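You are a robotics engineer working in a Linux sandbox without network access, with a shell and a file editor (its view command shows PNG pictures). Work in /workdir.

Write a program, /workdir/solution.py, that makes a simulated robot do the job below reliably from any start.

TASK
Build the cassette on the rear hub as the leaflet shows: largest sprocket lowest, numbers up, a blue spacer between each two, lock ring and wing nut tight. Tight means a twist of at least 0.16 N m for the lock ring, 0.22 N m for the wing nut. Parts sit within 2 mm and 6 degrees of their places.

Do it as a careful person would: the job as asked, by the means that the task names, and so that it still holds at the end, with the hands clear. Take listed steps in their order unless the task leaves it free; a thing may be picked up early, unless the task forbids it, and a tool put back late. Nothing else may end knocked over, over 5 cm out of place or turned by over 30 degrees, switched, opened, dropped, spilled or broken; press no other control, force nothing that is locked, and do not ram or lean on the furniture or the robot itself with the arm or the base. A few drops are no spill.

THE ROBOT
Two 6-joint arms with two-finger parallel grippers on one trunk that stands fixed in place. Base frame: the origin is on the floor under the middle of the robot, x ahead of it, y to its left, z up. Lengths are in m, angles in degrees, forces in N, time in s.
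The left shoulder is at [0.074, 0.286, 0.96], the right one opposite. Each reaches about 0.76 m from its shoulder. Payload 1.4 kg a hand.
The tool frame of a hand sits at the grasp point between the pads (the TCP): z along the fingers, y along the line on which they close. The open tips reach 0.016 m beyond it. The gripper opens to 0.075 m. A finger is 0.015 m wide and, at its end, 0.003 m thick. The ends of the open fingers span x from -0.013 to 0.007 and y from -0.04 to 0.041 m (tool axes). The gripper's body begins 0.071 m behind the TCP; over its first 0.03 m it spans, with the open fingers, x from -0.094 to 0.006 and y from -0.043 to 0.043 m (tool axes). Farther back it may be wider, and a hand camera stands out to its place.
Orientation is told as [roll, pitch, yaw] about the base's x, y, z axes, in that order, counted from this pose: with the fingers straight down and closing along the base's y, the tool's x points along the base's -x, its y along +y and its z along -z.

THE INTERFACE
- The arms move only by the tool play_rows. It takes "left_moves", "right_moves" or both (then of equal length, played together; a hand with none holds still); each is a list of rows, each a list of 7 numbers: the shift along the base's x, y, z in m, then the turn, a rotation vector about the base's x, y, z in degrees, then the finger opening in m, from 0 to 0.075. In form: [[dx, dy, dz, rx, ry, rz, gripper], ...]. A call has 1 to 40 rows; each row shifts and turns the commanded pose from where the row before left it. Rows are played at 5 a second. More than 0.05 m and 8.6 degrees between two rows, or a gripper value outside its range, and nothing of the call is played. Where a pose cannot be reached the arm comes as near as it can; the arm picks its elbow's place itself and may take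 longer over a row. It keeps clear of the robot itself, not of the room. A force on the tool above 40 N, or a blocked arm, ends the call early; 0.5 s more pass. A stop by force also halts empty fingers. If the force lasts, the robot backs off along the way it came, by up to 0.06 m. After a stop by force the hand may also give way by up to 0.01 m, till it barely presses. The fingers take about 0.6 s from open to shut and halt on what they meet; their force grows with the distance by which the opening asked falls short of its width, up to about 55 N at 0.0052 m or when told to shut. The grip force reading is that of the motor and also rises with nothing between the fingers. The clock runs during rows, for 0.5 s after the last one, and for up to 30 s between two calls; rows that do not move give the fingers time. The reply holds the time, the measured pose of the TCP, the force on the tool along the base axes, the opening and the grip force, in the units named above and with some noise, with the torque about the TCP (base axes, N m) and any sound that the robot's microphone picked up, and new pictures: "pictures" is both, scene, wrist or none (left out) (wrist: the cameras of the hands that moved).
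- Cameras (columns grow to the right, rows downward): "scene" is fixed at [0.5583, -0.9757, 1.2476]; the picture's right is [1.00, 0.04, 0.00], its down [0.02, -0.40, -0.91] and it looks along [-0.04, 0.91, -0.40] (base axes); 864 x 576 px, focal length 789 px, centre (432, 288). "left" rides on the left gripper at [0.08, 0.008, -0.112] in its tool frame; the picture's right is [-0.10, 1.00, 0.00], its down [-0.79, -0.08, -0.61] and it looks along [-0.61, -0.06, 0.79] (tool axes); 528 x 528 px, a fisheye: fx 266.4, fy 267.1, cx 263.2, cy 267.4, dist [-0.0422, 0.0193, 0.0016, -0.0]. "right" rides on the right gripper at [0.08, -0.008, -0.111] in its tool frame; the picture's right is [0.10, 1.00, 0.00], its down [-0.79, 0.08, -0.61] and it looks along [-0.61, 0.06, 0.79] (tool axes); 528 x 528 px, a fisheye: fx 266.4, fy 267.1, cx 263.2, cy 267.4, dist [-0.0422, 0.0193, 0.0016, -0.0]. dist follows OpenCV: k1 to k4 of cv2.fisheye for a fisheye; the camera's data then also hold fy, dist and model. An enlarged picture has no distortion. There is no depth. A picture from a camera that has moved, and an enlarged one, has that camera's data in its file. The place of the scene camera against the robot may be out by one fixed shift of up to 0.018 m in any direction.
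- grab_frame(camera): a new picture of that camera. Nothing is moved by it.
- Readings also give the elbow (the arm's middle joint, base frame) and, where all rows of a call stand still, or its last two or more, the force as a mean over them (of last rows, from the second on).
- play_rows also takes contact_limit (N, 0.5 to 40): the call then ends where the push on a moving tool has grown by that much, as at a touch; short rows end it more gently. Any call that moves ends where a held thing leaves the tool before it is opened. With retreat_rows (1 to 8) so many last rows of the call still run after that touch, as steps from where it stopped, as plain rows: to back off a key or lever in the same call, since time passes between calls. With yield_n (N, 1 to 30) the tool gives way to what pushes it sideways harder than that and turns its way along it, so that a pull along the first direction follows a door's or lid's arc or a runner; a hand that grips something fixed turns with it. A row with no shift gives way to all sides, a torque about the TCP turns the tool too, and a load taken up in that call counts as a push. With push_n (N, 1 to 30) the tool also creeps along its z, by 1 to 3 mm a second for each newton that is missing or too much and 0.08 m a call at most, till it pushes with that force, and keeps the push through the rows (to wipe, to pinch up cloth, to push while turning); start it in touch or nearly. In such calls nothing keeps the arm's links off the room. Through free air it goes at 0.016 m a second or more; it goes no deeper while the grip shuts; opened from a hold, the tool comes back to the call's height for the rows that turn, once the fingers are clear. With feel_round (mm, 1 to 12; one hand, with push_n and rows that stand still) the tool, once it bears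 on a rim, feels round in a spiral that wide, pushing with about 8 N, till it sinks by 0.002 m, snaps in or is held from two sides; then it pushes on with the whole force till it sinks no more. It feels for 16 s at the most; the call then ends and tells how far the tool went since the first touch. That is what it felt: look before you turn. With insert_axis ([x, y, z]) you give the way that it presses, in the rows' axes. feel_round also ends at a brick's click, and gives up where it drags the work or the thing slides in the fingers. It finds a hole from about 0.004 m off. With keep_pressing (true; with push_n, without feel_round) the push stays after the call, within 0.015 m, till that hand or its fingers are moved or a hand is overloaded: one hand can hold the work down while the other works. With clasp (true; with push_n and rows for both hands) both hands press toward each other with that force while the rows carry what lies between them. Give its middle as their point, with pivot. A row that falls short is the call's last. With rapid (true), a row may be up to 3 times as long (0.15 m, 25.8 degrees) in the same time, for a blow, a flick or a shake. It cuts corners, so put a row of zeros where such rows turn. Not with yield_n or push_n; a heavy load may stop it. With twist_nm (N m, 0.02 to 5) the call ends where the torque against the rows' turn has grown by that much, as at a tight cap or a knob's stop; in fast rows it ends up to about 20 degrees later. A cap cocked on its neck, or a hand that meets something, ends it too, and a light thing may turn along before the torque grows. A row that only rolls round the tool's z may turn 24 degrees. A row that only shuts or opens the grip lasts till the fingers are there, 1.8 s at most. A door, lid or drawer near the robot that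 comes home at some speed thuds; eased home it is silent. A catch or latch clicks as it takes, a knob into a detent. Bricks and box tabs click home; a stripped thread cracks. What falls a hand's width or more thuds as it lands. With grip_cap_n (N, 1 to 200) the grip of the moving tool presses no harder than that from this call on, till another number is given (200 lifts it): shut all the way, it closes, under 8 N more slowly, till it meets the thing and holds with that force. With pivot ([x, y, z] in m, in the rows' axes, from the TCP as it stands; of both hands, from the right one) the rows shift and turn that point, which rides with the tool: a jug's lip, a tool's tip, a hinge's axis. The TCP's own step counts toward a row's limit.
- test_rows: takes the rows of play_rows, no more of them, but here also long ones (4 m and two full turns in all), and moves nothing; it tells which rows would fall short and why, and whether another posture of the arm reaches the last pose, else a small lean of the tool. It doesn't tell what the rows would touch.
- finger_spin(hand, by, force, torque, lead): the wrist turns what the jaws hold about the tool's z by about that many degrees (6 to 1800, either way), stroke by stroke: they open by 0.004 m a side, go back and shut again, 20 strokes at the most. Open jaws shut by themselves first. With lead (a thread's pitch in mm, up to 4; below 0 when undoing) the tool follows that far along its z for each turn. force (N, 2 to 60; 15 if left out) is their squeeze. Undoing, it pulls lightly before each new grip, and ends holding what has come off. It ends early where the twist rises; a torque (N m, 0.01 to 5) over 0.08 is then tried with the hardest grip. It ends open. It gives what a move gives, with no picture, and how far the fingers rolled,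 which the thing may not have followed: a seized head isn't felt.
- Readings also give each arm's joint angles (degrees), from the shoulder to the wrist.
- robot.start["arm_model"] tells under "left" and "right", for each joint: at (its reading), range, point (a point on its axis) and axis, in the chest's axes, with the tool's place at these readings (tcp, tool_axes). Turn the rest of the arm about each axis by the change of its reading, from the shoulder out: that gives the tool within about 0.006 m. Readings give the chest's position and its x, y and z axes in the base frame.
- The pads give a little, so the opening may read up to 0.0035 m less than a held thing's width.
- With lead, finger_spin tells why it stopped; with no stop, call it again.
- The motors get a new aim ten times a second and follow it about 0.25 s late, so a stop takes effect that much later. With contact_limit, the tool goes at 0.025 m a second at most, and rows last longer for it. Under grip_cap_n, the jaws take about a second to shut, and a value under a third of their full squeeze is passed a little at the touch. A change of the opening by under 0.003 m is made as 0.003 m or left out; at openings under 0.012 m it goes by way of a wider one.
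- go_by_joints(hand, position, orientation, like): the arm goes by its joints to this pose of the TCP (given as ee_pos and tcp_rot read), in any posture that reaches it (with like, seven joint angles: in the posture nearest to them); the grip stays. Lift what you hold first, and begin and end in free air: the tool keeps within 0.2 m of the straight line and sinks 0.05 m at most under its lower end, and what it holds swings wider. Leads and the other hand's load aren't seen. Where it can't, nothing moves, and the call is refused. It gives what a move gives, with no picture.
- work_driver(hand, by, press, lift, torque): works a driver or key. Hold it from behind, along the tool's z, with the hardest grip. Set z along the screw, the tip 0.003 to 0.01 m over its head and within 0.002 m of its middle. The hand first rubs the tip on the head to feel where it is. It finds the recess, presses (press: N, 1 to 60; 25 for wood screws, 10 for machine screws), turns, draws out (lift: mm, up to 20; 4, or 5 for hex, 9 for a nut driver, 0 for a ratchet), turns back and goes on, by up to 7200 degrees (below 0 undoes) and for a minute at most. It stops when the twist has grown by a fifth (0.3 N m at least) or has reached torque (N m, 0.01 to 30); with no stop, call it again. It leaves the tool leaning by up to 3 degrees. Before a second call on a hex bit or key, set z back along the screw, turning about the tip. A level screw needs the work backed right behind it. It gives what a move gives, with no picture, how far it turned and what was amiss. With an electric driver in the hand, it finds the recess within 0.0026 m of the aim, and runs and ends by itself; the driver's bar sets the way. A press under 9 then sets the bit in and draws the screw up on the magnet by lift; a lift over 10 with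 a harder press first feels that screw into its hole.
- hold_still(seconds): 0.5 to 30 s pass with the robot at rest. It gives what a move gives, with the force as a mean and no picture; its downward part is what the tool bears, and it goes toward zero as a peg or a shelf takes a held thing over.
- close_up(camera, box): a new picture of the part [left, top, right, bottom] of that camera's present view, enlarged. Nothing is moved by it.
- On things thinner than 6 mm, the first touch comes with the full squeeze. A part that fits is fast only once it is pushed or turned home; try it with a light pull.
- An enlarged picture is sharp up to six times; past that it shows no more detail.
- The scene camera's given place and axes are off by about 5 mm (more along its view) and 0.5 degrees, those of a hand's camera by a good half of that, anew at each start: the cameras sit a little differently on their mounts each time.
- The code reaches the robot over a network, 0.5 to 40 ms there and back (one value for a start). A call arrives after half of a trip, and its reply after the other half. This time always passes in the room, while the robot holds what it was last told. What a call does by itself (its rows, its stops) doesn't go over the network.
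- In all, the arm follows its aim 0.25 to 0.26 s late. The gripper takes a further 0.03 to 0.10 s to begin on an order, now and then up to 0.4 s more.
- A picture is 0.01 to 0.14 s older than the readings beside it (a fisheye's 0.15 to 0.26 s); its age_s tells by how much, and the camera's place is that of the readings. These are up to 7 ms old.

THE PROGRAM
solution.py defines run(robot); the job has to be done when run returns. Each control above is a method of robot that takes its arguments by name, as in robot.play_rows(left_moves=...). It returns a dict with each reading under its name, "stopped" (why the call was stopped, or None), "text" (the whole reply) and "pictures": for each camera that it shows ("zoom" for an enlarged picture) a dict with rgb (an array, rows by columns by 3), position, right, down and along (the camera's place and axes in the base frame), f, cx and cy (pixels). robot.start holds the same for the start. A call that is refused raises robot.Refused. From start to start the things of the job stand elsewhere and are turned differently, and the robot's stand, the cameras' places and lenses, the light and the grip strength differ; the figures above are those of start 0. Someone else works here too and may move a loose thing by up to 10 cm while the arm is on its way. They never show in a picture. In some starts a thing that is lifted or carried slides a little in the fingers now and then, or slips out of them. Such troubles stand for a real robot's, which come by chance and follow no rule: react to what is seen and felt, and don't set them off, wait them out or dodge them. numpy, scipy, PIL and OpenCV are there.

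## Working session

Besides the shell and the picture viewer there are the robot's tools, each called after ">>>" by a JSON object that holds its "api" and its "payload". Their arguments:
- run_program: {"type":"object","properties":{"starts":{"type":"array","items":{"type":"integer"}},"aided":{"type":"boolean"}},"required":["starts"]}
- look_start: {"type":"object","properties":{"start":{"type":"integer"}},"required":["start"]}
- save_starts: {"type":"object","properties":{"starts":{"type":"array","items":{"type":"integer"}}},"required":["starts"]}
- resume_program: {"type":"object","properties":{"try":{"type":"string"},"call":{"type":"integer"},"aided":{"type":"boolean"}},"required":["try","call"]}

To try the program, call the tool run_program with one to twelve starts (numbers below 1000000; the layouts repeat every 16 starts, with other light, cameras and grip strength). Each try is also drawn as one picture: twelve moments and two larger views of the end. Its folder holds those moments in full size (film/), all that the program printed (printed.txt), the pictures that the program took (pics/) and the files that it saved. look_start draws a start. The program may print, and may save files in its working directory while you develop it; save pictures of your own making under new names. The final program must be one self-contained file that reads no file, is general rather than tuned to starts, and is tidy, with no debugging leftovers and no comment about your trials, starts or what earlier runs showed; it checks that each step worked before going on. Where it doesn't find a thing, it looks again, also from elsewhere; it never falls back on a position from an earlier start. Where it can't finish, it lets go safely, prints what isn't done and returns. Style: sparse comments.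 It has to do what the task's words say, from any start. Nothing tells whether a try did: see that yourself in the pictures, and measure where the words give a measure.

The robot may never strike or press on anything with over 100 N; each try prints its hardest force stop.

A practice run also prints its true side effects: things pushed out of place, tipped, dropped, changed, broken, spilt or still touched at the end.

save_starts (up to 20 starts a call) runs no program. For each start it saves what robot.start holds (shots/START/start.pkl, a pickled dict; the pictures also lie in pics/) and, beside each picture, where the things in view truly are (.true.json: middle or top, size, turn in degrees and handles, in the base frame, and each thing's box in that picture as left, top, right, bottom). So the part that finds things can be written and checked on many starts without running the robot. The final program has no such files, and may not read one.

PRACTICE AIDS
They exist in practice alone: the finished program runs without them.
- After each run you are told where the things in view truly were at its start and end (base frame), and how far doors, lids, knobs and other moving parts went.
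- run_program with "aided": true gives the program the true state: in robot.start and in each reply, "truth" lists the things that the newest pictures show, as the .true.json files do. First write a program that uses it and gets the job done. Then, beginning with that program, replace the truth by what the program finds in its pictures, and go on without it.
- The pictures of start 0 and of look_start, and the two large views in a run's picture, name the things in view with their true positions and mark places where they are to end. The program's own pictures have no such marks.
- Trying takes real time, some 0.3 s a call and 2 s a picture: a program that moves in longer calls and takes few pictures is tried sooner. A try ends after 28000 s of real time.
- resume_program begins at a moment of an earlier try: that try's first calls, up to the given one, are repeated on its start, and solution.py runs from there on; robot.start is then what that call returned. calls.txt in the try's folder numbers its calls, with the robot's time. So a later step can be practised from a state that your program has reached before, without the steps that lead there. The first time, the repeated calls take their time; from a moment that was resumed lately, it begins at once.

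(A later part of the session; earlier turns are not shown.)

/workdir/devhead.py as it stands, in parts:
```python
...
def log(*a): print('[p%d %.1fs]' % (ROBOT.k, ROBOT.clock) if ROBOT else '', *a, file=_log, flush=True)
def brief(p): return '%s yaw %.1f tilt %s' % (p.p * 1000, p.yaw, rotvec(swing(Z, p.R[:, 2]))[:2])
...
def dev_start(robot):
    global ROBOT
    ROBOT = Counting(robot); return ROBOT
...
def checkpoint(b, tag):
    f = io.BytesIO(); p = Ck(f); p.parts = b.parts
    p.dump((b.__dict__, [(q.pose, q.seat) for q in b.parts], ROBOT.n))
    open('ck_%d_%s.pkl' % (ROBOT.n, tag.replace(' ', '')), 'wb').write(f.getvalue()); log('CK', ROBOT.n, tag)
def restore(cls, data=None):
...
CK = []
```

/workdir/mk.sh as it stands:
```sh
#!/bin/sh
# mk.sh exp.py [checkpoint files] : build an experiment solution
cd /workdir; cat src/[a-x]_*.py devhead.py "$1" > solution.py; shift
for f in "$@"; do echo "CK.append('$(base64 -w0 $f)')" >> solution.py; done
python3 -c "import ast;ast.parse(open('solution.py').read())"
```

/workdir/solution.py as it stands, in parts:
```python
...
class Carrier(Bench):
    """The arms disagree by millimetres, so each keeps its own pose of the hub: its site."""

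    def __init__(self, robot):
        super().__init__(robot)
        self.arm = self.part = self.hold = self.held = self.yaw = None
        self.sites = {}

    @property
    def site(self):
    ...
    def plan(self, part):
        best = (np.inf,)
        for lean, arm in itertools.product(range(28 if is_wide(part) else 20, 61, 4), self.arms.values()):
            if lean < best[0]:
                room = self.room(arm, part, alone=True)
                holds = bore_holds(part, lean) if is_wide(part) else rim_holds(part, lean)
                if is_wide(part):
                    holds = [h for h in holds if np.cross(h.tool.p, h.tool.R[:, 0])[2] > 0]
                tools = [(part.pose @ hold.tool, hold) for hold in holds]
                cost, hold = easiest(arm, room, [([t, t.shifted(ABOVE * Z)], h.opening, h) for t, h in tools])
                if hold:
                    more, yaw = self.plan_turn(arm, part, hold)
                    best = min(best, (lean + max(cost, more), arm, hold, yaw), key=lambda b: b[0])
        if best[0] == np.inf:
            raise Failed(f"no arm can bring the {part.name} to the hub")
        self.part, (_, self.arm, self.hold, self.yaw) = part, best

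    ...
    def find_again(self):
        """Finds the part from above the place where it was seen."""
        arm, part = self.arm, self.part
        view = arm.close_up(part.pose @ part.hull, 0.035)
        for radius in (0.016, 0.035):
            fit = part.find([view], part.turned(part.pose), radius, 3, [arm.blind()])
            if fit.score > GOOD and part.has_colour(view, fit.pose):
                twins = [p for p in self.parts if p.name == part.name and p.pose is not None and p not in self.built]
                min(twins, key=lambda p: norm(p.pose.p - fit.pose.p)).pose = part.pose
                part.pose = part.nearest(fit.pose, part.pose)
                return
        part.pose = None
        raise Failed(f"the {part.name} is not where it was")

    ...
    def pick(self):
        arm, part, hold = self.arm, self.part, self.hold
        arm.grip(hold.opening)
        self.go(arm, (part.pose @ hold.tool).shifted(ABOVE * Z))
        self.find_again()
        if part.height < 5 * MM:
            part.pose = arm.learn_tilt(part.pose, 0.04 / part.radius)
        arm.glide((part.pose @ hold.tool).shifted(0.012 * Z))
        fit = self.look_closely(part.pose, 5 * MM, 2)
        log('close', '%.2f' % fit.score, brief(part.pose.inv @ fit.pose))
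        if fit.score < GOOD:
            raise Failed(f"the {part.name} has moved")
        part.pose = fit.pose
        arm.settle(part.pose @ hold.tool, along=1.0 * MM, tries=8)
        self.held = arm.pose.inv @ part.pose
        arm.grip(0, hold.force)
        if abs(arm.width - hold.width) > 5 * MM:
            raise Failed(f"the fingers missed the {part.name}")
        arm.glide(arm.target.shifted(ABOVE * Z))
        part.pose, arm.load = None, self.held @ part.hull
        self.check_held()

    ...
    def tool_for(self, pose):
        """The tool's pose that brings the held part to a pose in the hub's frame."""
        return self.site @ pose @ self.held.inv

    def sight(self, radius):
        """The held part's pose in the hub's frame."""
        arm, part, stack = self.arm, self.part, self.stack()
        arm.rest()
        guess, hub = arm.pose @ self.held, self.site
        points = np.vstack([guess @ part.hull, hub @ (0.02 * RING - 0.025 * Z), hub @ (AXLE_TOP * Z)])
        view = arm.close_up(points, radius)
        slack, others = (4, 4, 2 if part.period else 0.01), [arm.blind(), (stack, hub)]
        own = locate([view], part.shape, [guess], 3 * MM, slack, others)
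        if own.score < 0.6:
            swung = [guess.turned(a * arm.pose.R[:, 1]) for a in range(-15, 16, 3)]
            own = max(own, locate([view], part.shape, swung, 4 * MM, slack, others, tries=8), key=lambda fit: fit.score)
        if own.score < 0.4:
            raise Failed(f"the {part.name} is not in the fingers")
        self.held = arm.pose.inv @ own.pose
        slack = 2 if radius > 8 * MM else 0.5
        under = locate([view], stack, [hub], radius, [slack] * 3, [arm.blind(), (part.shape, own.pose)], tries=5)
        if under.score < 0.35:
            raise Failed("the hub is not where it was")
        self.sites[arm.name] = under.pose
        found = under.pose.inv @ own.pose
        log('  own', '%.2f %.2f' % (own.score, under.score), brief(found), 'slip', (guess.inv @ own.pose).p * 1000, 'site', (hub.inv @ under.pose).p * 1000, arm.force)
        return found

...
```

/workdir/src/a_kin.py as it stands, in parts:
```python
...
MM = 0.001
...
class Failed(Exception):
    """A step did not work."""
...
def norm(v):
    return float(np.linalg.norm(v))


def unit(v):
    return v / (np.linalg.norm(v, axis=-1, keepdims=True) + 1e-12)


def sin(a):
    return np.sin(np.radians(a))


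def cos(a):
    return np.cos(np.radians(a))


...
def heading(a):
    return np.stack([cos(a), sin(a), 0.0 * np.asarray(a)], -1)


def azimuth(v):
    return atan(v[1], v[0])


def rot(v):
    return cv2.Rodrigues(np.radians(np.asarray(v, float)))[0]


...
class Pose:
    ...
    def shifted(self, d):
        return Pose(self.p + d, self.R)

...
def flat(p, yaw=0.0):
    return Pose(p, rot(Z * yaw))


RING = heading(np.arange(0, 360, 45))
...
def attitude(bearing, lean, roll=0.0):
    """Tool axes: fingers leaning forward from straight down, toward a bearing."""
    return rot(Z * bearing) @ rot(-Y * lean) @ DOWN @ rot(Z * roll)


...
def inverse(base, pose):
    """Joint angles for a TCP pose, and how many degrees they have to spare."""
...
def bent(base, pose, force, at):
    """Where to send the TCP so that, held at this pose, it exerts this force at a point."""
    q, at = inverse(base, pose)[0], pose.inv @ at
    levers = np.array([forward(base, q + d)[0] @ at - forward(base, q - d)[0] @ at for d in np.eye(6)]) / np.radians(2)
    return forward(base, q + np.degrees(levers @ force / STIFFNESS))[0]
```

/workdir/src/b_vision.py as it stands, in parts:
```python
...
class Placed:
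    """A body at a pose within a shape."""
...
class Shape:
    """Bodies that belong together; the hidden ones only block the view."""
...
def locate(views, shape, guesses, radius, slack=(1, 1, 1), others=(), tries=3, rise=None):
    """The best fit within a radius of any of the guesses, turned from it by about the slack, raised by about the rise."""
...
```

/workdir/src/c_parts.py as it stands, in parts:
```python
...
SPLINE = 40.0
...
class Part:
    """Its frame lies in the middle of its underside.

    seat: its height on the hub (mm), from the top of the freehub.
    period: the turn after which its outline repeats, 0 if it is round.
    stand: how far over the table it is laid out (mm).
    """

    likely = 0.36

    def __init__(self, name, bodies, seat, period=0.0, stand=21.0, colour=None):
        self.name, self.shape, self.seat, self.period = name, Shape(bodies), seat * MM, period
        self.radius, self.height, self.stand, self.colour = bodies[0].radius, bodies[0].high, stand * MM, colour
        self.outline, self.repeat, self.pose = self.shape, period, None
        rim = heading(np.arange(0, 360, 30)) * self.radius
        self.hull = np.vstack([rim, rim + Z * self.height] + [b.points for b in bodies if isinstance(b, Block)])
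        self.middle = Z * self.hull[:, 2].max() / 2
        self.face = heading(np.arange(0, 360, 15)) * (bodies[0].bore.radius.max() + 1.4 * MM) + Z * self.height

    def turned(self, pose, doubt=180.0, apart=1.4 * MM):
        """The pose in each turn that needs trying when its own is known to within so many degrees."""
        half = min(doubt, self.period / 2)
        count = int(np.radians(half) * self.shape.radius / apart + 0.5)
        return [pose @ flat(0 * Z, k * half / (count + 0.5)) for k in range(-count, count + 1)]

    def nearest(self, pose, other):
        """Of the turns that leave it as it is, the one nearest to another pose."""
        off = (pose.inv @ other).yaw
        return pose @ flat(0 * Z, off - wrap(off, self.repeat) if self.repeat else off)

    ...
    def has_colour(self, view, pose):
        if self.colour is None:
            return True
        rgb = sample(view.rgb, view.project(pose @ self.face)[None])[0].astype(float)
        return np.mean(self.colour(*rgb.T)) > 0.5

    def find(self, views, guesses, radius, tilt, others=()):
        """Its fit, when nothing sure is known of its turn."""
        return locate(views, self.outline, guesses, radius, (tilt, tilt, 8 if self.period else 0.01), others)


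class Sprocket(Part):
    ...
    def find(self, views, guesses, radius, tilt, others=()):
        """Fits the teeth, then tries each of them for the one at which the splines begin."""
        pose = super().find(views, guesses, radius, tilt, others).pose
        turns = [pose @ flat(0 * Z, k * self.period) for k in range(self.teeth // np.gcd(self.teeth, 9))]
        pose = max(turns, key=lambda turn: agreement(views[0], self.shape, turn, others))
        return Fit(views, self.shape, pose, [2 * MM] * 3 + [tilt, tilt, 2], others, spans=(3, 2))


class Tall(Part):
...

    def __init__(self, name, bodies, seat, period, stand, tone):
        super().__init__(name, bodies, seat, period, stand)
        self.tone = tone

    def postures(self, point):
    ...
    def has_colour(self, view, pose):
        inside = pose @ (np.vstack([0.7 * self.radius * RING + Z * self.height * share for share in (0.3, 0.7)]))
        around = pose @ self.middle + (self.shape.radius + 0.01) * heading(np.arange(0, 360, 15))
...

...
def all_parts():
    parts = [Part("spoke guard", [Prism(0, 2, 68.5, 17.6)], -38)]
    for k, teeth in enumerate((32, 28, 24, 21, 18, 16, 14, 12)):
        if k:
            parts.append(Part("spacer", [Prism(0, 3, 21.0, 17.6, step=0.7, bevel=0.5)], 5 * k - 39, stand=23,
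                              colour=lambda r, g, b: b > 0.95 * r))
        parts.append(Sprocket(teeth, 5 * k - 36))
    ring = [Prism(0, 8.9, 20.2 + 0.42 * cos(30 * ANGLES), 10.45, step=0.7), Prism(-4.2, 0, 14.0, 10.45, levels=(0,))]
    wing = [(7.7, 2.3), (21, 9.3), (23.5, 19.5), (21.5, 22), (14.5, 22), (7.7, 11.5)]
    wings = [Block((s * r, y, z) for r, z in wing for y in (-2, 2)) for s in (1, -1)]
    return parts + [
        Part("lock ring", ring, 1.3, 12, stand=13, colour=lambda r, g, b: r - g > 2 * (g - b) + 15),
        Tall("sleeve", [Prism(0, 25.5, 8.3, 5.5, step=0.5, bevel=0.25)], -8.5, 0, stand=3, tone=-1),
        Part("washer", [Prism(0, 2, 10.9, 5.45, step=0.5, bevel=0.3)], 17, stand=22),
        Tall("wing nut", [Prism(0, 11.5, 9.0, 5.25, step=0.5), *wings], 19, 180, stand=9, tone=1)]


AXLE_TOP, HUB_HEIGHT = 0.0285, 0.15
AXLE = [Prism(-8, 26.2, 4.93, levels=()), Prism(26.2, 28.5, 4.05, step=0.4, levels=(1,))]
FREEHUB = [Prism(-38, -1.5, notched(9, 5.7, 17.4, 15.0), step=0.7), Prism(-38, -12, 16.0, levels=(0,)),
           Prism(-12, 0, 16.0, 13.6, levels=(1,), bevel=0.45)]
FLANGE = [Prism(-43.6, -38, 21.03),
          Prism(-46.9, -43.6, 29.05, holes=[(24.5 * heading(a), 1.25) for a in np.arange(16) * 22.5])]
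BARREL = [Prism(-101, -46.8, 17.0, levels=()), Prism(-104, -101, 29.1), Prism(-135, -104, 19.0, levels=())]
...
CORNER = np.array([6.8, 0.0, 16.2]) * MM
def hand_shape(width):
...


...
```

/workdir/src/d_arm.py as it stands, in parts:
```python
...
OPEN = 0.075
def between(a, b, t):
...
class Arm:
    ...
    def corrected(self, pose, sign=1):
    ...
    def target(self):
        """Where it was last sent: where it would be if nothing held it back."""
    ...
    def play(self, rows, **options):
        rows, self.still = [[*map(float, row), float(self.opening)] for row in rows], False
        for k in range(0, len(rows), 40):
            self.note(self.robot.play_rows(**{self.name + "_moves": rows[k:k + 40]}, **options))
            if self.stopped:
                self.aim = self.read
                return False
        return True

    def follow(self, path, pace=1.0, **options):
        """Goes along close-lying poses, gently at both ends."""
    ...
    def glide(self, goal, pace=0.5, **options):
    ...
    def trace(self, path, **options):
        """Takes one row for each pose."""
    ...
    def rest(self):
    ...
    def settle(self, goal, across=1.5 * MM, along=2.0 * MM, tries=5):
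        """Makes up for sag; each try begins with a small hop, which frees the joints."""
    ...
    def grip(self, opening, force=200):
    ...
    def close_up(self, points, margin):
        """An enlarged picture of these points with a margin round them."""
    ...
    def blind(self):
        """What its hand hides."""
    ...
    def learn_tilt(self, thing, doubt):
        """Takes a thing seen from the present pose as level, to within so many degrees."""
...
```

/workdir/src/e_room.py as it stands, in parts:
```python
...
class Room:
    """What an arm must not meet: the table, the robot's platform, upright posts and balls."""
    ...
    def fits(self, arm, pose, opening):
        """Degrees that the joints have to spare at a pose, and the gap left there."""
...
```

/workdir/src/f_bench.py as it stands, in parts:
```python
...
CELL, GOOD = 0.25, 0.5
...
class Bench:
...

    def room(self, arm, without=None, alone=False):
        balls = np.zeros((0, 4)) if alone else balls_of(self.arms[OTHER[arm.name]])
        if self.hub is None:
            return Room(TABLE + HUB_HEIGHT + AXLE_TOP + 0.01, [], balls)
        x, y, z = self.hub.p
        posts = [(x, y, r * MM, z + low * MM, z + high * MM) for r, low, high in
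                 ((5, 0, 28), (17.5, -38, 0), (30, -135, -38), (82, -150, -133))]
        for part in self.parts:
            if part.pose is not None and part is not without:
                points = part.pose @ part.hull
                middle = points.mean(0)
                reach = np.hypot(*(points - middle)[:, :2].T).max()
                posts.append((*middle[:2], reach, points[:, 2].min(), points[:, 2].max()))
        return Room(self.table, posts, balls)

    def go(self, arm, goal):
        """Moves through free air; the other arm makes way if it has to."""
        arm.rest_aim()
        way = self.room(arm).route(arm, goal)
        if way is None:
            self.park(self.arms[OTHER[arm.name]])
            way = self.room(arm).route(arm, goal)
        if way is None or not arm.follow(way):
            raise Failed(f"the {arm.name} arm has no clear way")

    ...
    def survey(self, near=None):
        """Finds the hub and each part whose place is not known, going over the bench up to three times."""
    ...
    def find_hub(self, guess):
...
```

View /tmp/m.png

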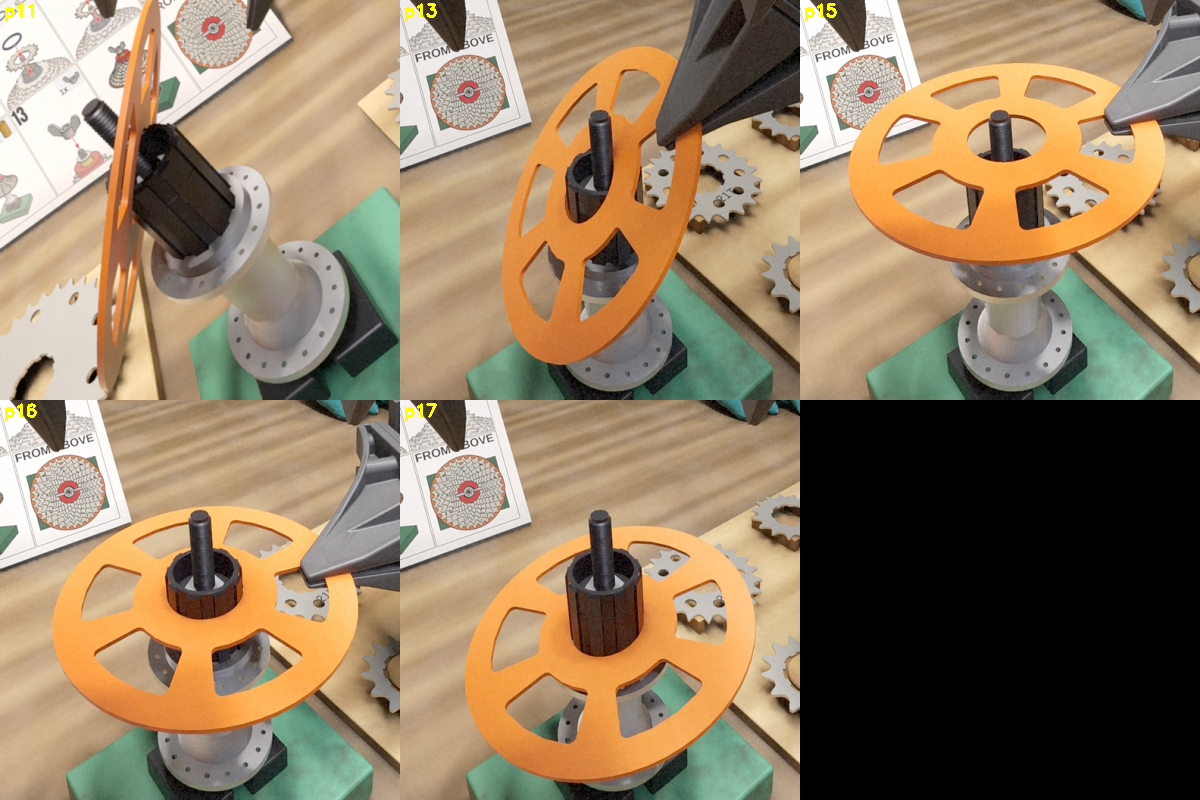

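```bash
cd /workdir
cat > src/g_hold.py <<'E'


# ---------------------------------------------------------------- ways to hold a part

TIP_WIDTH, PAD = 11.8 * MM, np.array([0.5, 0, 11.5]) * MM


class Hold:
    """tool: the tool's pose in the part's frame. width: of what lies between the pads.

    under: how far the fingers reach below the part.
    """

    def __init__(self, tool, width, force=25, clear=7 * MM, under=None):
        self.tool, self.width, self.force, self.opening = tool, width, force, min(OPEN, width + 2 * clear)
        self.under = under or -(tool @ CORNER)[2]


def leaning(turn, lean, at, depth):
    """A tool pose with a level closing line, whose pads pass through a point and reach so deep under it."""
    slope = max(sin(lean) / cos(lean), 1e-3)
    back = depth * slope
    front = min(depth / slope, TIP_WIDTH / cos(lean) - back)
    R = attitude(turn, lean)
    return Pose(at - heading(turn) * (front - back) / 2 - depth * Z - R @ CORNER, R)


def is_wide(part):
    return part.radius > OPEN / 2


def cross_hold(part, turn, lean, dip=0.0):
    """Across the part, from above; dip is how far the fingertips may reach below it."""
    width, R = 2 * part.radius, attitude(turn, lean)
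    if part.name == "sleeve":
        return Hold(Pose(19 * MM * Z - R @ PAD, R), width)
    if part.name == "wing nut":
        height, width = (17 * MM, 2 * part.shape.radius) if turn % 180 else (9 * MM, width)
        return Hold(Pose(height * Z - R @ PAD, R), width)
    if part.name == "lock ring":
        return Hold(leaning(turn, lean, 6 * MM * Z, 3.5 * MM), width - 1.5 * MM)
    return Hold(leaning(turn, lean, MM * Z, MM + dip), width * (cos(10) if isinstance(part, Sprocket) else 1))


def bore_hold(part, side, lean, dip):
    """With the right-hand finger in the bore and the other one at the rim."""
    inner, outer = (16.3 * MM, part.radius * cos(10)) if isinstance(part, Sprocket) else (17.6 * MM, part.radius)
    return Hold(leaning(side - 90, lean, heading(side) * (inner + outer) / 2 + MM * Z, MM + dip), outer - inner, 25, 5 * MM)


def face_hold(part, turn):
    """By the two faces, from the side."""
    depth = min(0.022, part.radius - 0.025)
    at = Z * part.height / 2 - heading(turn) * (part.radius - depth + CORNER[2])
    return Hold(Pose(at, attitude(turn, 90, 90)), part.height, 200, 5.5 * MM, 12 * MM)


def holds_from_above(part, lean, dip):
    if is_wide(part):
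        return [bore_hold(part, side, lean, dip) for side in range(0, 360, 40)]
    if isinstance(part, Sprocket):
        return [cross_hold(part, turn, lean, dip) for turn in range(10, 360, 20)]
    return [cross_hold(part, turn, lean, dip) for turn in range(0, 360, 90 if part.name == "wing nut" else 10)]


def strain(arm, pose):
    q, spare = inverse(arm.base, pose)
    return max(0, 18 - spare) * 2 + 0.15 * abs(q[4]) + 0.04 * abs(q[5]) if spare > 5 else np.inf


def easiest(arm, room, choices):
    """Of (poses, opening, label), the clear one that strains the arm least: (strain, label)."""
    rated = [(max(strain(arm, pose) for pose in choice[0]), choice) for choice in choices]
    for cost, (poses, opening, label) in sorted(rated, key=lambda r: r[0]):
        if cost < np.inf and all(room.fits(arm, pose, opening)[1] > 2 * MM for pose in poses):
            return cost, label
    return np.inf, None
E
cat > src/h_job.py <<'E'


# ---------------------------------------------------------------- fetching a part

ABOVE = 0.045


class Carrier(Bench):
    """The arms disagree by millimetres, so each keeps its own pose of the hub: its site."""

    def __init__(self, robot):
        super().__init__(robot)
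        self.arm = self.part = self.hold = self.held = self.yaw = self.source = None
        self.sites = {}

    @property
    def site(self):
        return self.sites.get(self.arm.name, self.hub)

    def dip(self):
        """How far the fingertips may reach below the part where it lies."""
        part = self.part
        if part.height > 5 * MM or not self.on_stand(part):
            return 0.0
        if is_wide(part):
            return 4.5 * MM
        return 2 * MM if part.name == "spacer" else 2.5 * MM if part.seat > -2 * MM else 3 * MM

    def plan(self):
        part, dip, best = self.part, self.dip(), (np.inf,)
        least = 28 if is_wide(part) else 16
        for lean, arm in itertools.product(range(least, 77, 4), self.arms.values()):
            if lean < best[0]:
                room = self.room(arm, part, alone=True)
                room.table = (part.pose @ part.hull)[:, 2].min() - dip - 3 * MM
                tools = [(pose @ hold.tool, (pose, hold)) for pose in part.either_way_up(part.pose)
                         for hold in holds_from_above(part, lean, dip)]
                cost, way = easiest(arm, room, [([t, t.shifted(ABOVE * Z)], w[1].opening, w) for t, w in tools])
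                if way:
                    more, yaw = self.plan_turn(arm, way[1])
                    best = min(best, (lean + max(cost, more), arm, *way, yaw), key=lambda b: b[0])
        if best[0] == np.inf:
            raise Failed(f"no arm can bring the {part.name} to the hub")
        _, self.arm, part.pose, self.hold, self.yaw = best

    def plan_turn(self, arm, hold):
        heights = (ABOVE, self.part.mouth + 6 * MM)
        turns = np.arange(0, 360, SPLINE if isinstance(self.part, Sprocket) else 10)
        choices = [([self.hub @ flat(z * Z, yaw) @ hold.tool for z in heights], hold.opening, yaw) for yaw in turns]
        return easiest(arm, Room(self.table, [], []), choices)

    def find_again(self):
        """Finds the part from above the place where it was seen."""
        arm, part = self.arm, self.part
        view = arm.close_up(part.pose @ part.hull, 0.035)
        for radius in (0.016, 0.035):
            fit = part.find([view], part.turned(part.pose, 15), radius, 3, [arm.blind()])
            if fit.score > GOOD and part.has_colour(view, fit.pose):
                twins = [p for p in self.parts if p.name == part.name and p.pose is not None and p not in self.built]
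                min(twins, key=lambda p: norm(p.pose.p - fit.pose.p)).pose = part.pose
                part.pose = part.nearest(fit.pose, part.pose)
                return
        part.pose = None
        raise Failed(f"the {part.name} is not where it was")

    def look_closely(self, pose, radius, tilt):
        arm, part = self.arm, self.part
        view = arm.close_up(pose @ part.hull, radius + 3 * MM)
        return locate([view], part.shape, [pose], radius, (tilt, tilt, 2 if part.period else 0.01), [arm.blind()])

    def pick(self):
        arm, part, hold = self.arm, self.part, self.hold
        raised = self.on_stand(part)
        arm.grip(hold.opening)
        self.go(arm, (part.pose @ hold.tool).shifted(ABOVE * Z))
        self.find_again()
        if raised and part.height < 5 * MM:
            part.pose = arm.learn_tilt(part.pose, 0.04 / part.radius)
        arm.glide((part.pose @ hold.tool).shifted(0.012 * Z))
        fit = self.look_closely(part.pose, 5 * MM, 2)
        log('close', '%.2f' % fit.score, brief(part.pose.inv @ fit.pose))
        if fit.score < GOOD:
            raise Failed(f"the {part.name} has moved")
        part.pose, self.source = fit.pose, fit.pose @ hold.tool
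        arm.settle(self.source, along=1.0 * MM, tries=8)
        self.held = arm.pose.inv @ part.pose
        arm.grip(0, hold.force)
        if abs(arm.width + 1.5 * MM - hold.width) > 5 * MM:
            raise Failed(f"the fingers missed the {part.name}")
        part.pose, arm.load = None, self.held @ part.hull
        arm.glide(arm.target.shifted(ABOVE * Z))
        self.see_held(arm.close_up(arm.pose @ arm.load, 8 * MM), [])

    def see_held(self, view, others):
        """Finds how the part sits in the fingers."""
        arm, part = self.arm, self.part
        guess, slack, others = arm.pose @ self.held, (4, 4, 2 if part.period else 0.01), [arm.blind(), *others]
        fit = locate([view], part.shape, [guess], 4 * MM, slack, others)
        if fit.score < 0.6:
            swung = [guess.turned(a * arm.pose.R[:, 1], arm.pose @ PAD) for a in range(-15, 16, 3)]
            fit = max(fit, locate([view], part.shape, swung, 6 * MM, slack, others, tries=8), key=lambda fit: fit.score)
        log('  held', '%.2f' % fit.score, brief(guess.inv @ fit.pose), 'w %.1f' % (arm.width * 1000), 'corner', (fit.pose.inv @ arm.pose @ CORNER) * 1000)
        if fit.score < 0.4:
            raise Failed(f"the {part.name} is not in the fingers")
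        self.held = arm.pose.inv @ fit.pose

    def tool_for(self, pose):
        """The tool's pose that brings the held part to a pose in the hub's frame."""
        return self.site @ pose @ self.held.inv

    def see_site(self, view, radius, pose):
        """Finds the hub with the working hand's camera, past the part at this pose."""
        arm, slack = self.arm, 2 if radius > 8 * MM else 0.5
        fit = locate([view], self.stack(), [self.site], radius, [slack] * 3, [arm.blind(), (self.part.shape, pose)], tries=5)
        log('  site', '%.2f' % fit.score, brief(self.site.inv @ fit.pose))
        if fit.score < 0.35:
            raise Failed("the hub is not where it was")
        self.sites[arm.name] = fit.pose

    def sight(self, radius=5 * MM):
        """The held part's pose in the hub's frame."""
        arm = self.arm
        arm.rest()
        view = arm.close_up(np.vstack([arm.pose @ arm.load, self.site @ HEAD]), radius)
        self.see_held(view, [(self.stack(), self.site)])
        self.see_site(view, radius, arm.pose @ self.held)
        log('    at', brief(self.site.inv @ arm.pose @ self.held), arm.force)
        return self.site.inv @ arm.pose @ self.held

    def at(self, height):
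        return flat(height * Z, self.yaw)

    def bring(self):
        self.go(self.arm, self.tool_for(self.at(ABOVE)))
        self.sight(0.012 if self.arm.name in self.sites else 0.03)
E
cat > src/i_fit.py <<'E'


# ---------------------------------------------------------------- putting a part on the hub

def ramp(first, *legs):
    """Rows of numbers that run from one set to the next; a leg ends with its count of rows."""
    rows = [first]
    for *values, count in legs:
        rows += list(np.linspace(rows[-1], values, count + 1)[1:])
    return rows[1:]


class Fitter(Carrier):
    def floor(self, radius):
        """The height of the topmost fitted part that reaches beyond a radius."""
        return max((p.seat + p.height for p in self.built if p.radius > radius), default=-1.0)

    def pushing(self, pose, force):
        """Where to send the tool so that the part, held back at a pose, pushes with a force; both in the hub's frame."""
        return bent(self.arm.base, self.tool_for(pose), self.site.R @ force, self.site @ pose.p)

    def hook(self, out, back, tilt):
        """Dips one side of the bore past the mouth, draws it out against the wall there and levels it."""
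        def tool(back, height, share, pull, press):
            pose = self.at(self.part.mouth + height * MM).shifted(-back * MM * out)
            return self.pushing(pose.turned(share * tilt * np.cross(out, Z)), pull * out - press * Z)

        self.arm.settle(tool(back, 6, 1, 0, 0), 1.2 * MM, 3 * MM, 3)
        self.arm.trace([tool(*row) for row in ramp(
            (back, 5, 1, 0, 0), (back, 0, 1, 0, 0, 2), (back, 0, 1, 0, 2, 3), (0, 0, 1, 0, 2, 3), (0, 0, 1, 2, 2, 3),
            (0, -1, 0.4, 2, 2, 4), (0, -2, 0, 1.5, 2, 3), (0, -4, 0, 0, 1, 4))])

    def slide_on(self, sight, out):
        """Gets the held part's bore over the mouth and lowers it as far as there is room for the fingers."""
        arm, part, hold = self.arm, self.part, self.hold
        lowest = max(part.seat, self.floor(part.radius + MM) + hold.under)
        for attempt in range(6):
            arm.glide(self.tool_for(self.at(part.mouth + 0.011)))
            sight()
            self.hook(out, 3.5 + attempt % 2, 3.5 if part.seat > part.mouth - 2 * MM else 7)
            found = sight()
            if found.p[2] < max(part.mouth - 2.5 * MM, lowest + 1.5 * MM) and found.tilt < 5:
                break
            log('  MISS', attempt)
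        else:
            raise Failed(f"the {part.name} does not go on")
        arm.glide(self.tool_for(self.at(lowest + MM)), 0.3)
        arm.settle(arm.target, 3 * MM, 2 * MM, 3)

    def set_on(self):
        """Lowers a threaded part level onto its thread."""
        arm, part = self.arm, self.part
        for attempt in range(6):
            arm.glide(self.tool_for(self.at(part.mouth + 8 * MM)))
            for _ in range(4):
                if norm(self.sight().p[:2]) < 0.8 * MM:
                    break
                arm.settle(self.tool_for(self.at(part.mouth + 5 * MM)), 0.7 * MM, 2 * MM, 3)
            arm.trace([self.pushing(self.at(part.mouth + height * MM), -press * Z)
                       for height, press in ramp((4, 0), (0, 0, 3), (0, 2.5, 4), (0, 1, 2))])
            found = self.sight()
            if found.p[2] < part.mouth + 1.3 * MM and norm(found.p[:2]) < 1.5 * MM:
                return
            log('  MISS', attempt)
        raise Failed(f"the {part.name} does not go on")

    def let_go(self):
        arm = self.arm
        arm.grip(self.hold.opening)
        arm.load = np.zeros((0, 3))
        arm.glide(arm.target.shifted(Z * (self.tool_for(self.at(ABOVE + 0.01)).p[2] - arm.target.p[2])), 0.4)

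    def watch(self):
        eye = self.arms["left"]
        if eye.opening < 0.06:
            eye.grip(OPEN)
        if norm(eye.aim.p - self.post.p) > MM:
            self.go(eye, eye.corrected(self.post))

    def observe(self, guesses, radius, slack):
        """The part's pose in the hub's frame, as the left camera sees it from its post, or None."""
        eye, arm, part, stack = self.arms["left"], self.arms["right"], self.part, self.stack()
        arm.rest()
        eye.rest()
        hub = eye.pose @ eye.read.inv @ self.hub_by_readings
        view = eye.close_up(hub @ np.vstack([HEAD, guesses[0] @ part.hull]), 0.01)
        hands = [eye.blind(), (hand_shape(arm.width), hub @ self.sites.get("right", self.hub).inv @ arm.pose)]
        fit = locate([view], part.shape, [hub @ g for g in guesses], radius, slack, [*hands, (stack, hub)], tries=5)
        under = locate([view], stack, [hub], 4 * MM, (0.01, 0.01, 0.3), [*hands, (part.shape, fit.pose)], rise=0.002 * MM)
        log('  eye', '%.2f %.2f' % (fit.score, under.score), brief(under.pose.inv @ fit.pose), 'hub', (hub.inv @ under.pose).p * 1000, arm.force)
        return under.pose.inv @ fit.pose if fit.score > GOOD and part.has_colour(view, fit.pose) else None

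    def on_axis(self, pose):
        """The pose slid toward the hub's axis along the left camera's line of sight, as far as that may be out."""
        eye = self.arms["left"]
        ray = unit(pose.p - self.hub_by_readings.inv @ (eye.read @ eye.mount).p)
        return pose.shifted(ray * np.clip(-(pose.p[:2] @ ray[:2]) / (ray[:2] @ ray[:2]), -3 * MM, 3 * MM))
E
cat > src/j_wide.py <<'E'


# ---------------------------------------------------------------- plates wider than the jaws

class Plater(Fitter):
    """A finger in its bore keeps a plate off the freehub, so it is hung there and taken again by its faces."""

    def hanging(self, turn, more=0.0):
        """The plate as it hangs on the axle or leans on the stack, low side toward a turn in the hub's frame."""
        drop = -3 * MM - self.floor(0.03)
        tilt = np.degrees(np.arcsin(min(drop / self.part.radius, sin(47.5)))) + more
        return flat(6 * MM * heading(turn) - 0.11 * MM * tilt * Z, self.yaw).turned(tilt * heading(turn + 90))

    def plan_side(self):
        """The way that the right hand is to point, in the hub's frame."""
        arm, part = self.arms["right"], self.part
        ahead = azimuth(self.hub.p - arm.base) - self.hub.yaw
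        choices = [([self.hub @ pose @ face_hold(part, turn - self.yaw).tool for pose in (self.hanging(turn), self.at(0))],
                    0.03, turn) for turn in ahead + np.arange(-20, 51, 5)]
        turn = easiest(arm, Room(self.table, [], []), choices)[1]
        if turn is None:
            raise Failed("the right hand cannot lie level at the hub")
        return turn

    def hang(self):
        arm = self.arm
        goal = self.at(self.hold.under + 3 * MM).shifted(5.5 * MM * heading(self.plan_side()))
        arm.glide(self.tool_for(goal.shifted(8 * MM * Z)))
        self.sight()
        arm.settle(self.tool_for(goal), 1.2 * MM)
        self.let_go()

    def follow_plate(self):
        """The pose, in the hub's frame, of the plate that the right hand holds by its faces."""
        self.arm.rest()
        guess = self.site.inv @ self.arm.pose @ self.held
        found = self.observe([guess], 6 * MM, (3, 3, 3)) or self.observe(
            [guess.turned(tilt * axis) for axis in RING for tilt in (0, 3, 6)], 0.012, (4, 4, 5))
        if found is None:
            raise Failed(f"the {self.part.name} is not in the fingers")
        self.held = self.arm.pose.inv @ self.site @ found
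        return found

    def take_by_faces(self, pose):
        arm = self.arm = self.arms["right"]
        part, room = self.part, Room(self.table, [], [])
        holds = [face_hold(part, turn) for turn in range(0, 360, 5)]
        hold = self.hold = easiest(arm, room, [([self.site @ pose @ h.tool], 0.03, h) for h in holds
                                               if (pose @ h.tool).R[2, 2] < -0.6 * sin(pose.tilt)])[1]
        if hold is None:
            raise Failed(f"the {part.name} hangs out of reach")
        self.yaw = self.plan_turn(arm, hold)[1]

        def back(distance):
            return self.site @ pose @ hold.tool @ Pose(-distance * Z)

        part.pose = self.hub @ pose
        arm.grip(0.024)
        self.go(arm, back(0.075))
        for radius, distance in ((0.015 if "right" in self.sites else 0.03, 0.035), (6 * MM, 0)):
            self.see_site(arm.close_up(self.site @ HEAD, radius + 0.01), radius, self.site @ pose)
            arm.settle(back(distance), 2.5 * MM, 3 * MM)
        arm.grip(0, hold.force)
        log('  w %.1f' % (arm.width * 1000))
        part.pose, self.held = None, arm.pose.inv @ self.site @ pose
        arm.load = self.held @ part.hull

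    def level(self):
        """Lifts the plate off the freehub's top, levels it and turns it to the splines."""
        pose = self.follow_plate()
        clear = flat(3 * MM * unit(pose.R[:, 2] * [1, 1, 0]) + 0.012 * Z, pose.yaw)
        for start, end in ((pose, clear), (clear, self.at(0.011))):
            self.arm.follow([self.tool_for(between(start, end, t)) for t in np.linspace(0, 1, 8)], 0.6)
            self.arm.settle(self.arm.target, 3 * MM, 3 * MM)

    def draw_out(self):
        arm = self.arm
        arm.grip(self.hold.opening)
        arm.load = np.zeros((0, 3))
        arm.glide(arm.target @ Pose(-0.075 * Z), 0.3)

    def lay_on(self, pose):
        self.take_by_faces(pose)
        self.level()
        self.slide_on(self.follow_plate, -unit((self.at(0) @ self.hold.tool).R[:, 2] * [1, 1, 0]))
        self.follow_plate()
        self.draw_out()
E
python3 - <<'E'
s=open('/workdir/src/c_parts.py').read()
s=s.replace('''    seat: its height on the hub (mm), from the top of the freehub.
''','''    seat: its height on the hub (mm), from the top of the freehub. mouth: the height at which it begins to go on.
''')
s=s.replace("period=0.0, stand=21.0, colour=None):","period=0.0, stand=21.0, colour=None, mouth=0.0):")
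s=s.replace("self.outline, self.repeat, self.pose = self.shape, period, None","self.outline, self.repeat, self.mouth, self.pose = self.shape, period, mouth * MM, None")
s=s.replace('''    def nearest(self''','''    def either_way_up(self, pose):
        return [pose]

    def nearest(self''')
s=s.replace('''    def __init__(self, name, bodies, seat, period, stand, tone):
        super().__init__(name, bodies, seat, period, stand)
        self.tone = tone
''','''    def __init__(self, name, bodies, seat, period, stand, tone, mouth):
        super().__init__(name, bodies, seat, period, stand, mouth=mouth)
        self.tone = tone

    def either_way_up(self, pose):
        return [pose] if self.period else [pose, pose @ Pose(self.height * Z, rot(180 * X))]
''')
s=s.replace("r - g > 2 * (g - b) + 15),","r - g > 2 * (g - b) + 15, mouth=5.5),").replace("stand=3, tone=-1),","stand=3, tone=-1, mouth=28.5),").replace("17, stand=22),","17, stand=22, mouth=28.5),").replace("stand=9, tone=1)]","stand=9, tone=1, mouth=26.2)]")
s=s.replace('''RIBS = ''','''HEAD = np.vstack([0.02 * RING - 0.03 * Z, AXLE_TOP * Z])
RIBS = ''')
open('/workdir/src/c_parts.py','w').write(s)

s=open('/workdir/src/d_arm.py').read()
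s=s.replace('''                self.aim = self.read
                return False
''','''                self.aim = self.read
                if "twist_nm" not in options:
                    raise Failed(self.stopped)
                return False
''')
open('/workdir/src/d_arm.py','w').write(s)

s=open('/workdir/src/f_bench.py').read()
s=s.replace("if way is None or not arm.follow(way):\n            raise Failed(f\"the {arm.name} arm has no clear way\")","if way is None:\n            raise Failed(f\"the {arm.name} arm has no clear way\")\n        arm.follow(way)")
s=s.replace("if way is None or not arm.follow(way):\n            raise Failed(f\"the {arm.name} arm cannot make way\")","if way is None:\n            raise Failed(f\"the {arm.name} arm cannot make way\")\n        arm.follow(way)")
s=s.replace('''    def room(self''','''    def on_stand(self, part):
        """Whether it lies level and raised, as the parts are laid out."""
        return part.pose.tilt < 6 and norm(part.pose.p[:2] - self.hub.p[:2]) > 0.05

    def stack(self):
        """The hub with what is on it."""
        bodies = [Placed(body, self.hub.inv @ part.pose) for part in self.built[-4:] for body in part.shape.bodies]
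        lowest = [Placed(part.shape.bodies[0], self.hub.inv @ part.pose) for part in self.built[:-4][:1]]
        return Shape([*AXLE, *FREEHUB, *bodies, *([] if lowest else FLANGE)], BARREL + lowest)

    def room(self''')
open('/workdir/src/f_bench.py','w').write(s)
E
cat > exp/e20.py <<'E'
def run(robot):
    robot=dev_start(robot); b=restore(Plater) if CK else Plater(robot)
    try:
        if b.hub is None: b.survey()
        if b.post is None: b.find_hub(b.hub)
        for p in b.parts[len(b.built):16]:
            checkpoint(b,'p%d'%len(b.built))
            b.part=p; b.plan(); arm=b.arm; log('=====',p.name,arm.name,'lean %.0f'%np.degrees(np.arccos(-b.hold.tool.R[2,2])),'yaw',b.yaw)
            b.pick(); b.bring()
            if is_wide(p):
                b.hang(); b.watch()
                b.lay_on(b.observe([b.hanging(b.plan_side()+d,m) for d in range(-42,43,6) for m in (-3,0,3)],7*MM,(3,3,5)))
            else:
                b.slide_on(b.sight,unit(b.site.R.T@(b.site.p-arm.base)*[1,1,0])); b.let_go(); b.watch()
            r=b.on_axis(b.observe([b.at(p.seat)],5*MM,(3,3,3))); log('SEAT',p.name,brief(r.shifted(-p.seat*Z)))
            p.pose=b.hub@flat(p.seat*Z,r.yaw); b.built.append(p)
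        checkpoint(b,'p%d'%len(b.built))
    except Exception: log(traceback.format_exc())
E
./mk.sh exp/e20.py
```

```text
(no output)
```

>>> {"api": "run_program", "payload": {"starts": [0,2,6,7], "aided": true}}

```text
start 0: the program ran to its end; ended at 161 s after 163 calls; force stops 0; side effects: none; picture: runs/036_start0/film.png
truly, at the start (base frame, m): rear hub middle [0.544, 0.0, 0.829], turned -90.0 degrees; spoke guard middle [0.65, 0.346, 0.762], turned -88.0 degrees; thirty-two tooth sprocket middle [0.655, 0.186, 0.762], turned -88.0 degrees; spacer middle [0.535, -0.211, 0.764], turned -90.0 degrees; twenty-eight tooth sprocket middle [0.49, 0.346, 0.762], turned -88.0 degrees; spacer middle [0.535, -0.291, 0.764], turned -90.0 degrees; twenty-four tooth sprocket middle [0.489, 0.181, 0.762], turned -88.0 degrees; spacer middle [0.435, -0.126, 0.764], turned -90.0 degrees; twenty-one tooth sprocket middle [0.618, -0.137, 0.762], turned -90.0 degrees; spacer middle [0.46, -0.196, 0.764], turned -90.0 degrees; eighteen tooth sprocket middle [0.622, -0.367, 0.762], turned -90.0 degrees; spacer middle [0.468, -0.266, 0.764], turned -90.0 degrees; sixteen tooth sprocket middle [0.625, -0.255, 0.762], turned -90.0 degrees; spacer middle [0.455, -0.336, 0.764], turned -90.0 degrees; fourteen tooth sprocket middle [0.512, -0.127, 0.762], turned -90.0 degrees; spacer middle [0.388, -0.181, 0.764], turned -90.0 degrees
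truly, at the end (base frame, m): rear hub middle [0.544, 0.0, 0.829], turned -90.0 degrees; spoke guard middle [0.54, -0.005, 0.884], turned -98.0 degrees; thirty-two tooth sprocket middle [0.655, 0.186, 0.762], turned -88.0 degrees; spacer middle [0.535, -0.211, 0.764], turned -90.0 degrees; twenty-eight tooth sprocket middle [0.49, 0.346, 0.762], turned -88.0 degrees; spacer middle [0.535, -0.291, 0.764], turned -90.0 degrees; twenty-four tooth sprocket middle [0.489, 0.181, 0.762], turned -88.0 degrees; spacer middle [0.435, -0.126, 0.764], turned -90.0 degrees; twenty-one tooth sprocket middle [0.618, -0.137, 0.762], turned -90.0 degrees; spacer middle [0.46, -0.196, 0.764], turned -90.0 degrees; eighteen tooth sprocket middle [0.622, -0.367, 0.762], turned -90.0 degrees; spacer middle [0.468, -0.266, 0.764], turned -90.0 degrees; sixteen tooth sprocket middle [0.625, -0.255, 0.762], turned -90.0 degrees; spacer middle [0.455, -0.336, 0.764], turned -90.0 degrees; fourteen tooth sprocket middle [0.512, -0.127, 0.762], turned -90.0 degrees; spacer middle [0.388, -0.181, 0.764], turned -90.0 degrees

start 2: the program ran to its end; ended at 171 s after 174 calls; force stops 0; side effects: none; picture: runs/036_start2/film.png
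truly, at the start (base frame, m): rear hub middle [0.49, 0.2, 0.829], turned -90.0 degrees; spoke guard middle [0.584, 0.533, 0.762], turned -89.0 degrees; thirty-two tooth sprocket middle [0.587, 0.373, 0.762], turned -89.0 degrees; spacer middle [0.485, -0.011, 0.764], turned -90.0 degrees; twenty-eight tooth sprocket middle [0.425, 0.536, 0.762], turned -89.0 degrees; spacer middle [0.485, -0.091, 0.764], turned -90.0 degrees; twenty-four tooth sprocket middle [0.421, 0.37, 0.762], turned -89.0 degrees; spacer middle [0.385, 0.074, 0.764], turned -90.0 degrees; twenty-one tooth sprocket middle [0.568, 0.063, 0.762], turned -90.0 degrees; spacer middle [0.41, 0.004, 0.764], turned -90.0 degrees; eighteen tooth sprocket middle [0.572, -0.167, 0.762], turned -90.0 degrees; spacer middle [0.418, -0.066, 0.764], turned -90.0 degrees; sixteen tooth sprocket middle [0.575, -0.055, 0.762], turned -90.0 degrees; spacer middle [0.405, -0.136, 0.764], turned -90.0 degrees; fourteen tooth sprocket middle [0.462, 0.073, 0.762], turned -90.0 degrees; spacer middle [0.338, 0.019, 0.764], turned -90.0 degrees
truly, at the end (base frame, m): rear hub middle [0.49, 0.2, 0.829], turned -90.0 degrees; spoke guard middle [0.49, 0.2, 0.857], turned -108.0 degrees; thirty-two tooth sprocket middle [0.495, 0.208, 0.885], turned -133.0 degrees; spacer middle [0.485, -0.011, 0.764], turned -90.0 degrees; twenty-eight tooth sprocket middle [0.425, 0.536, 0.762], turned -89.0 degrees; spacer middle [0.485, -0.091, 0.764], turned -90.0 degrees; twenty-four tooth sprocket middle [0.421, 0.37, 0.762], turned -89.0 degrees; spacer middle [0.385, 0.074, 0.764], turned -90.0 degrees; twenty-one tooth sprocket middle [0.568, 0.063, 0.762], turned -90.0 degrees; spacer middle [0.41, 0.004, 0.764],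 turned -90.0 degrees; eighteen tooth sprocket middle [0.572, -0.167, 0.762], turned -90.0 degrees; spacer middle [0.418, -0.066, 0.764], turned -90.0 degrees; sixteen tooth sprocket middle [0.575, -0.055, 0.762], turned -90.0 degrees; spacer middle [0.405, -0.136, 0.764], turned -90.0 degrees; fourteen tooth sprocket middle [0.462, 0.073, 0.762], turned -90.0 degrees; spacer middle [0.338, 0.019, 0.764], turned -90.0 degrees

start 6: the program ran to its end; ended at 125 s after 148 calls; force stops 0; side effects: cs guard is still touched; picture: runs/036_start6/film.png
truly, at the start (base frame, m): rear hub middle [0.575, 0.15, 0.829], turned 164.0 degrees; spoke guard middle [0.583, 0.476, 0.762], turned -95.0 degrees; thirty-two tooth sprocket middle [0.57, 0.316, 0.762], turned -95.0 degrees; spacer middle [0.557, -0.064, 0.764], turned -90.0 degrees; twenty-eight tooth sprocket middle [0.425, 0.494, 0.762], turned -95.0 degrees; spacer middle [0.558, -0.144, 0.764], turned -90.0 degrees; twenty-four tooth sprocket middle [0.404, 0.33, 0.762], turned -95.0 degrees; spacer middle [0.457, 0.02, 0.764], turned -90.0 degrees; twenty-one tooth sprocket middle [0.64, 0.01, 0.762], turned -90.0 degrees; spacer middle [0.482, -0.05, 0.764], turned -90.0 degrees; eighteen tooth sprocket middle [0.645, -0.22, 0.762], turned -90.0 degrees; spacer middle [0.49, -0.12, 0.764], turned -90.0 degrees; sixteen tooth sprocket middle [0.647, -0.108, 0.762], turned -90.0 degrees; spacer middle [0.478, -0.19, 0.764], turned -90.0 degrees; fourteen tooth sprocket middle [0.534, 0.019, 0.762], turned -90.0 degrees; spacer middle [0.41, -0.035, 0.764], turned -90.0 degrees
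truly, at the end (base frame, m): rear hub middle [0.575, 0.15, 0.829], turned 164.0 degrees; spoke guard middle [0.581, 0.154, 0.884], turned -153.0 degrees; thirty-two tooth sprocket middle [0.57, 0.316, 0.762], turned -95.0 degrees; spacer middle [0.557, -0.064, 0.764], turned -90.0 degrees; twenty-eight tooth sprocket middle [0.425, 0.494, 0.762], turned -95.0 degrees; spacer middle [0.558, -0.144, 0.764], turned -90.0 degrees; twenty-four tooth sprocket middle [0.404, 0.33, 0.762], turned -95.0 degrees; spacer middle [0.457, 0.02, 0.764], turned -90.0 degrees; twenty-one tooth sprocket middle [0.64, 0.01, 0.762], turned -90.0 degrees; spacer middle [0.482, -0.05, 0.764], turned -90.0 degrees; eighteen tooth sprocket middle [0.645, -0.22, 0.762], turned -90.0 degrees; spacer middle [0.49, -0.12, 0.764], turned -90.0 degrees; sixteen tooth sprocket middle [0.647, -0.108, 0.762], turned -90.0 degrees; spacer middle [0.478, -0.19, 0.764], turned -90.0 degrees; fourteen tooth sprocket middle [0.534, 0.019, 0.762], turned -90.0 degrees; spacer middle [0.41, -0.035, 0.764], turned -90.0 degrees

start 7: the program ran to its end; ended at 170 s after 172 calls; force stops 0; side effects: cs cog is still touched; picture: runs/036_start7/film.png
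truly, at the start (base frame, m): rear hub middle [0.39, 0.15, 0.829], turned -90.0 degrees; spoke guard middle [0.429, 0.489, 0.762], turned -99.0 degrees; thirty-two tooth sprocket middle [0.406, 0.331, 0.762], turned -99.0 degrees; spacer middle [0.424, -0.062, 0.764], turned -92.0 degrees; twenty-eight tooth sprocket middle [0.272, 0.517, 0.762], turned -99.0 degrees; spacer middle [0.421, -0.142, 0.764], turned -92.0 degrees; twenty-four tooth sprocket middle [0.241, 0.355, 0.762], turned -99.0 degrees; spacer middle [0.327, 0.026, 0.764], turned -92.0 degrees; twenty-one tooth sprocket middle [0.509, 0.009, 0.762], turned -92.0 degrees; spacer middle [0.349, -0.045, 0.764], turned -92.0 degrees; eighteen tooth sprocket middle [0.506, -0.221, 0.762], turned -92.0 degrees; spacer middle [0.355, -0.115, 0.764], turned -92.0 degrees; sixteen tooth sprocket middle [0.512, -0.109, 0.762], turned -92.0 degrees; spacer middle [0.34, -0.184, 0.764], turned -92.0 degrees; fourteen tooth sprocket middle [0.403, 0.022, 0.762], turned -92.0 degrees; spacer middle [0.278, -0.027, 0.764], turned -92.0 degrees
truly, at the end (base frame, m): rear hub middle [0.39, 0.15, 0.829], turned -90.0 degrees; spoke guard middle [0.39, 0.15, 0.853], turned -123.0 degrees; thirty-two tooth sprocket middle [0.397, 0.332, 0.798], turned -99.0 degrees; spacer middle [0.424, -0.062, 0.764], turned -92.0 degrees; twenty-eight tooth sprocket middle [0.272, 0.517, 0.762], turned -99.0 degrees; spacer middle [0.421, -0.142, 0.764], turned -92.0 degrees; twenty-four tooth sprocket middle [0.241, 0.355, 0.762], turned -99.0 degrees; spacer middle [0.327, 0.026, 0.764], turned -92.0 degrees; twenty-one tooth sprocket middle [0.509, 0.009, 0.762], turned -92.0 degrees; spacer middle [0.349, -0.045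, 0.764], turned -92.0 degrees; eighteen tooth sprocket middle [0.506, -0.221, 0.762], turned -92.0 degrees; spacer middle [0.355, -0.115, 0.764], turned -92.0 degrees; sixteen tooth sprocket middle [0.512, -0.109, 0.762], turned -92.0 degrees; spacer middle [0.34, -0.184, 0.764], turned -92.0 degrees; fourteen tooth sprocket middle [0.403, 0.022, 0.762], turned -92.0 degrees; spacer middle [0.278, -0.027, 0.764], turned -92.0 degrees
```

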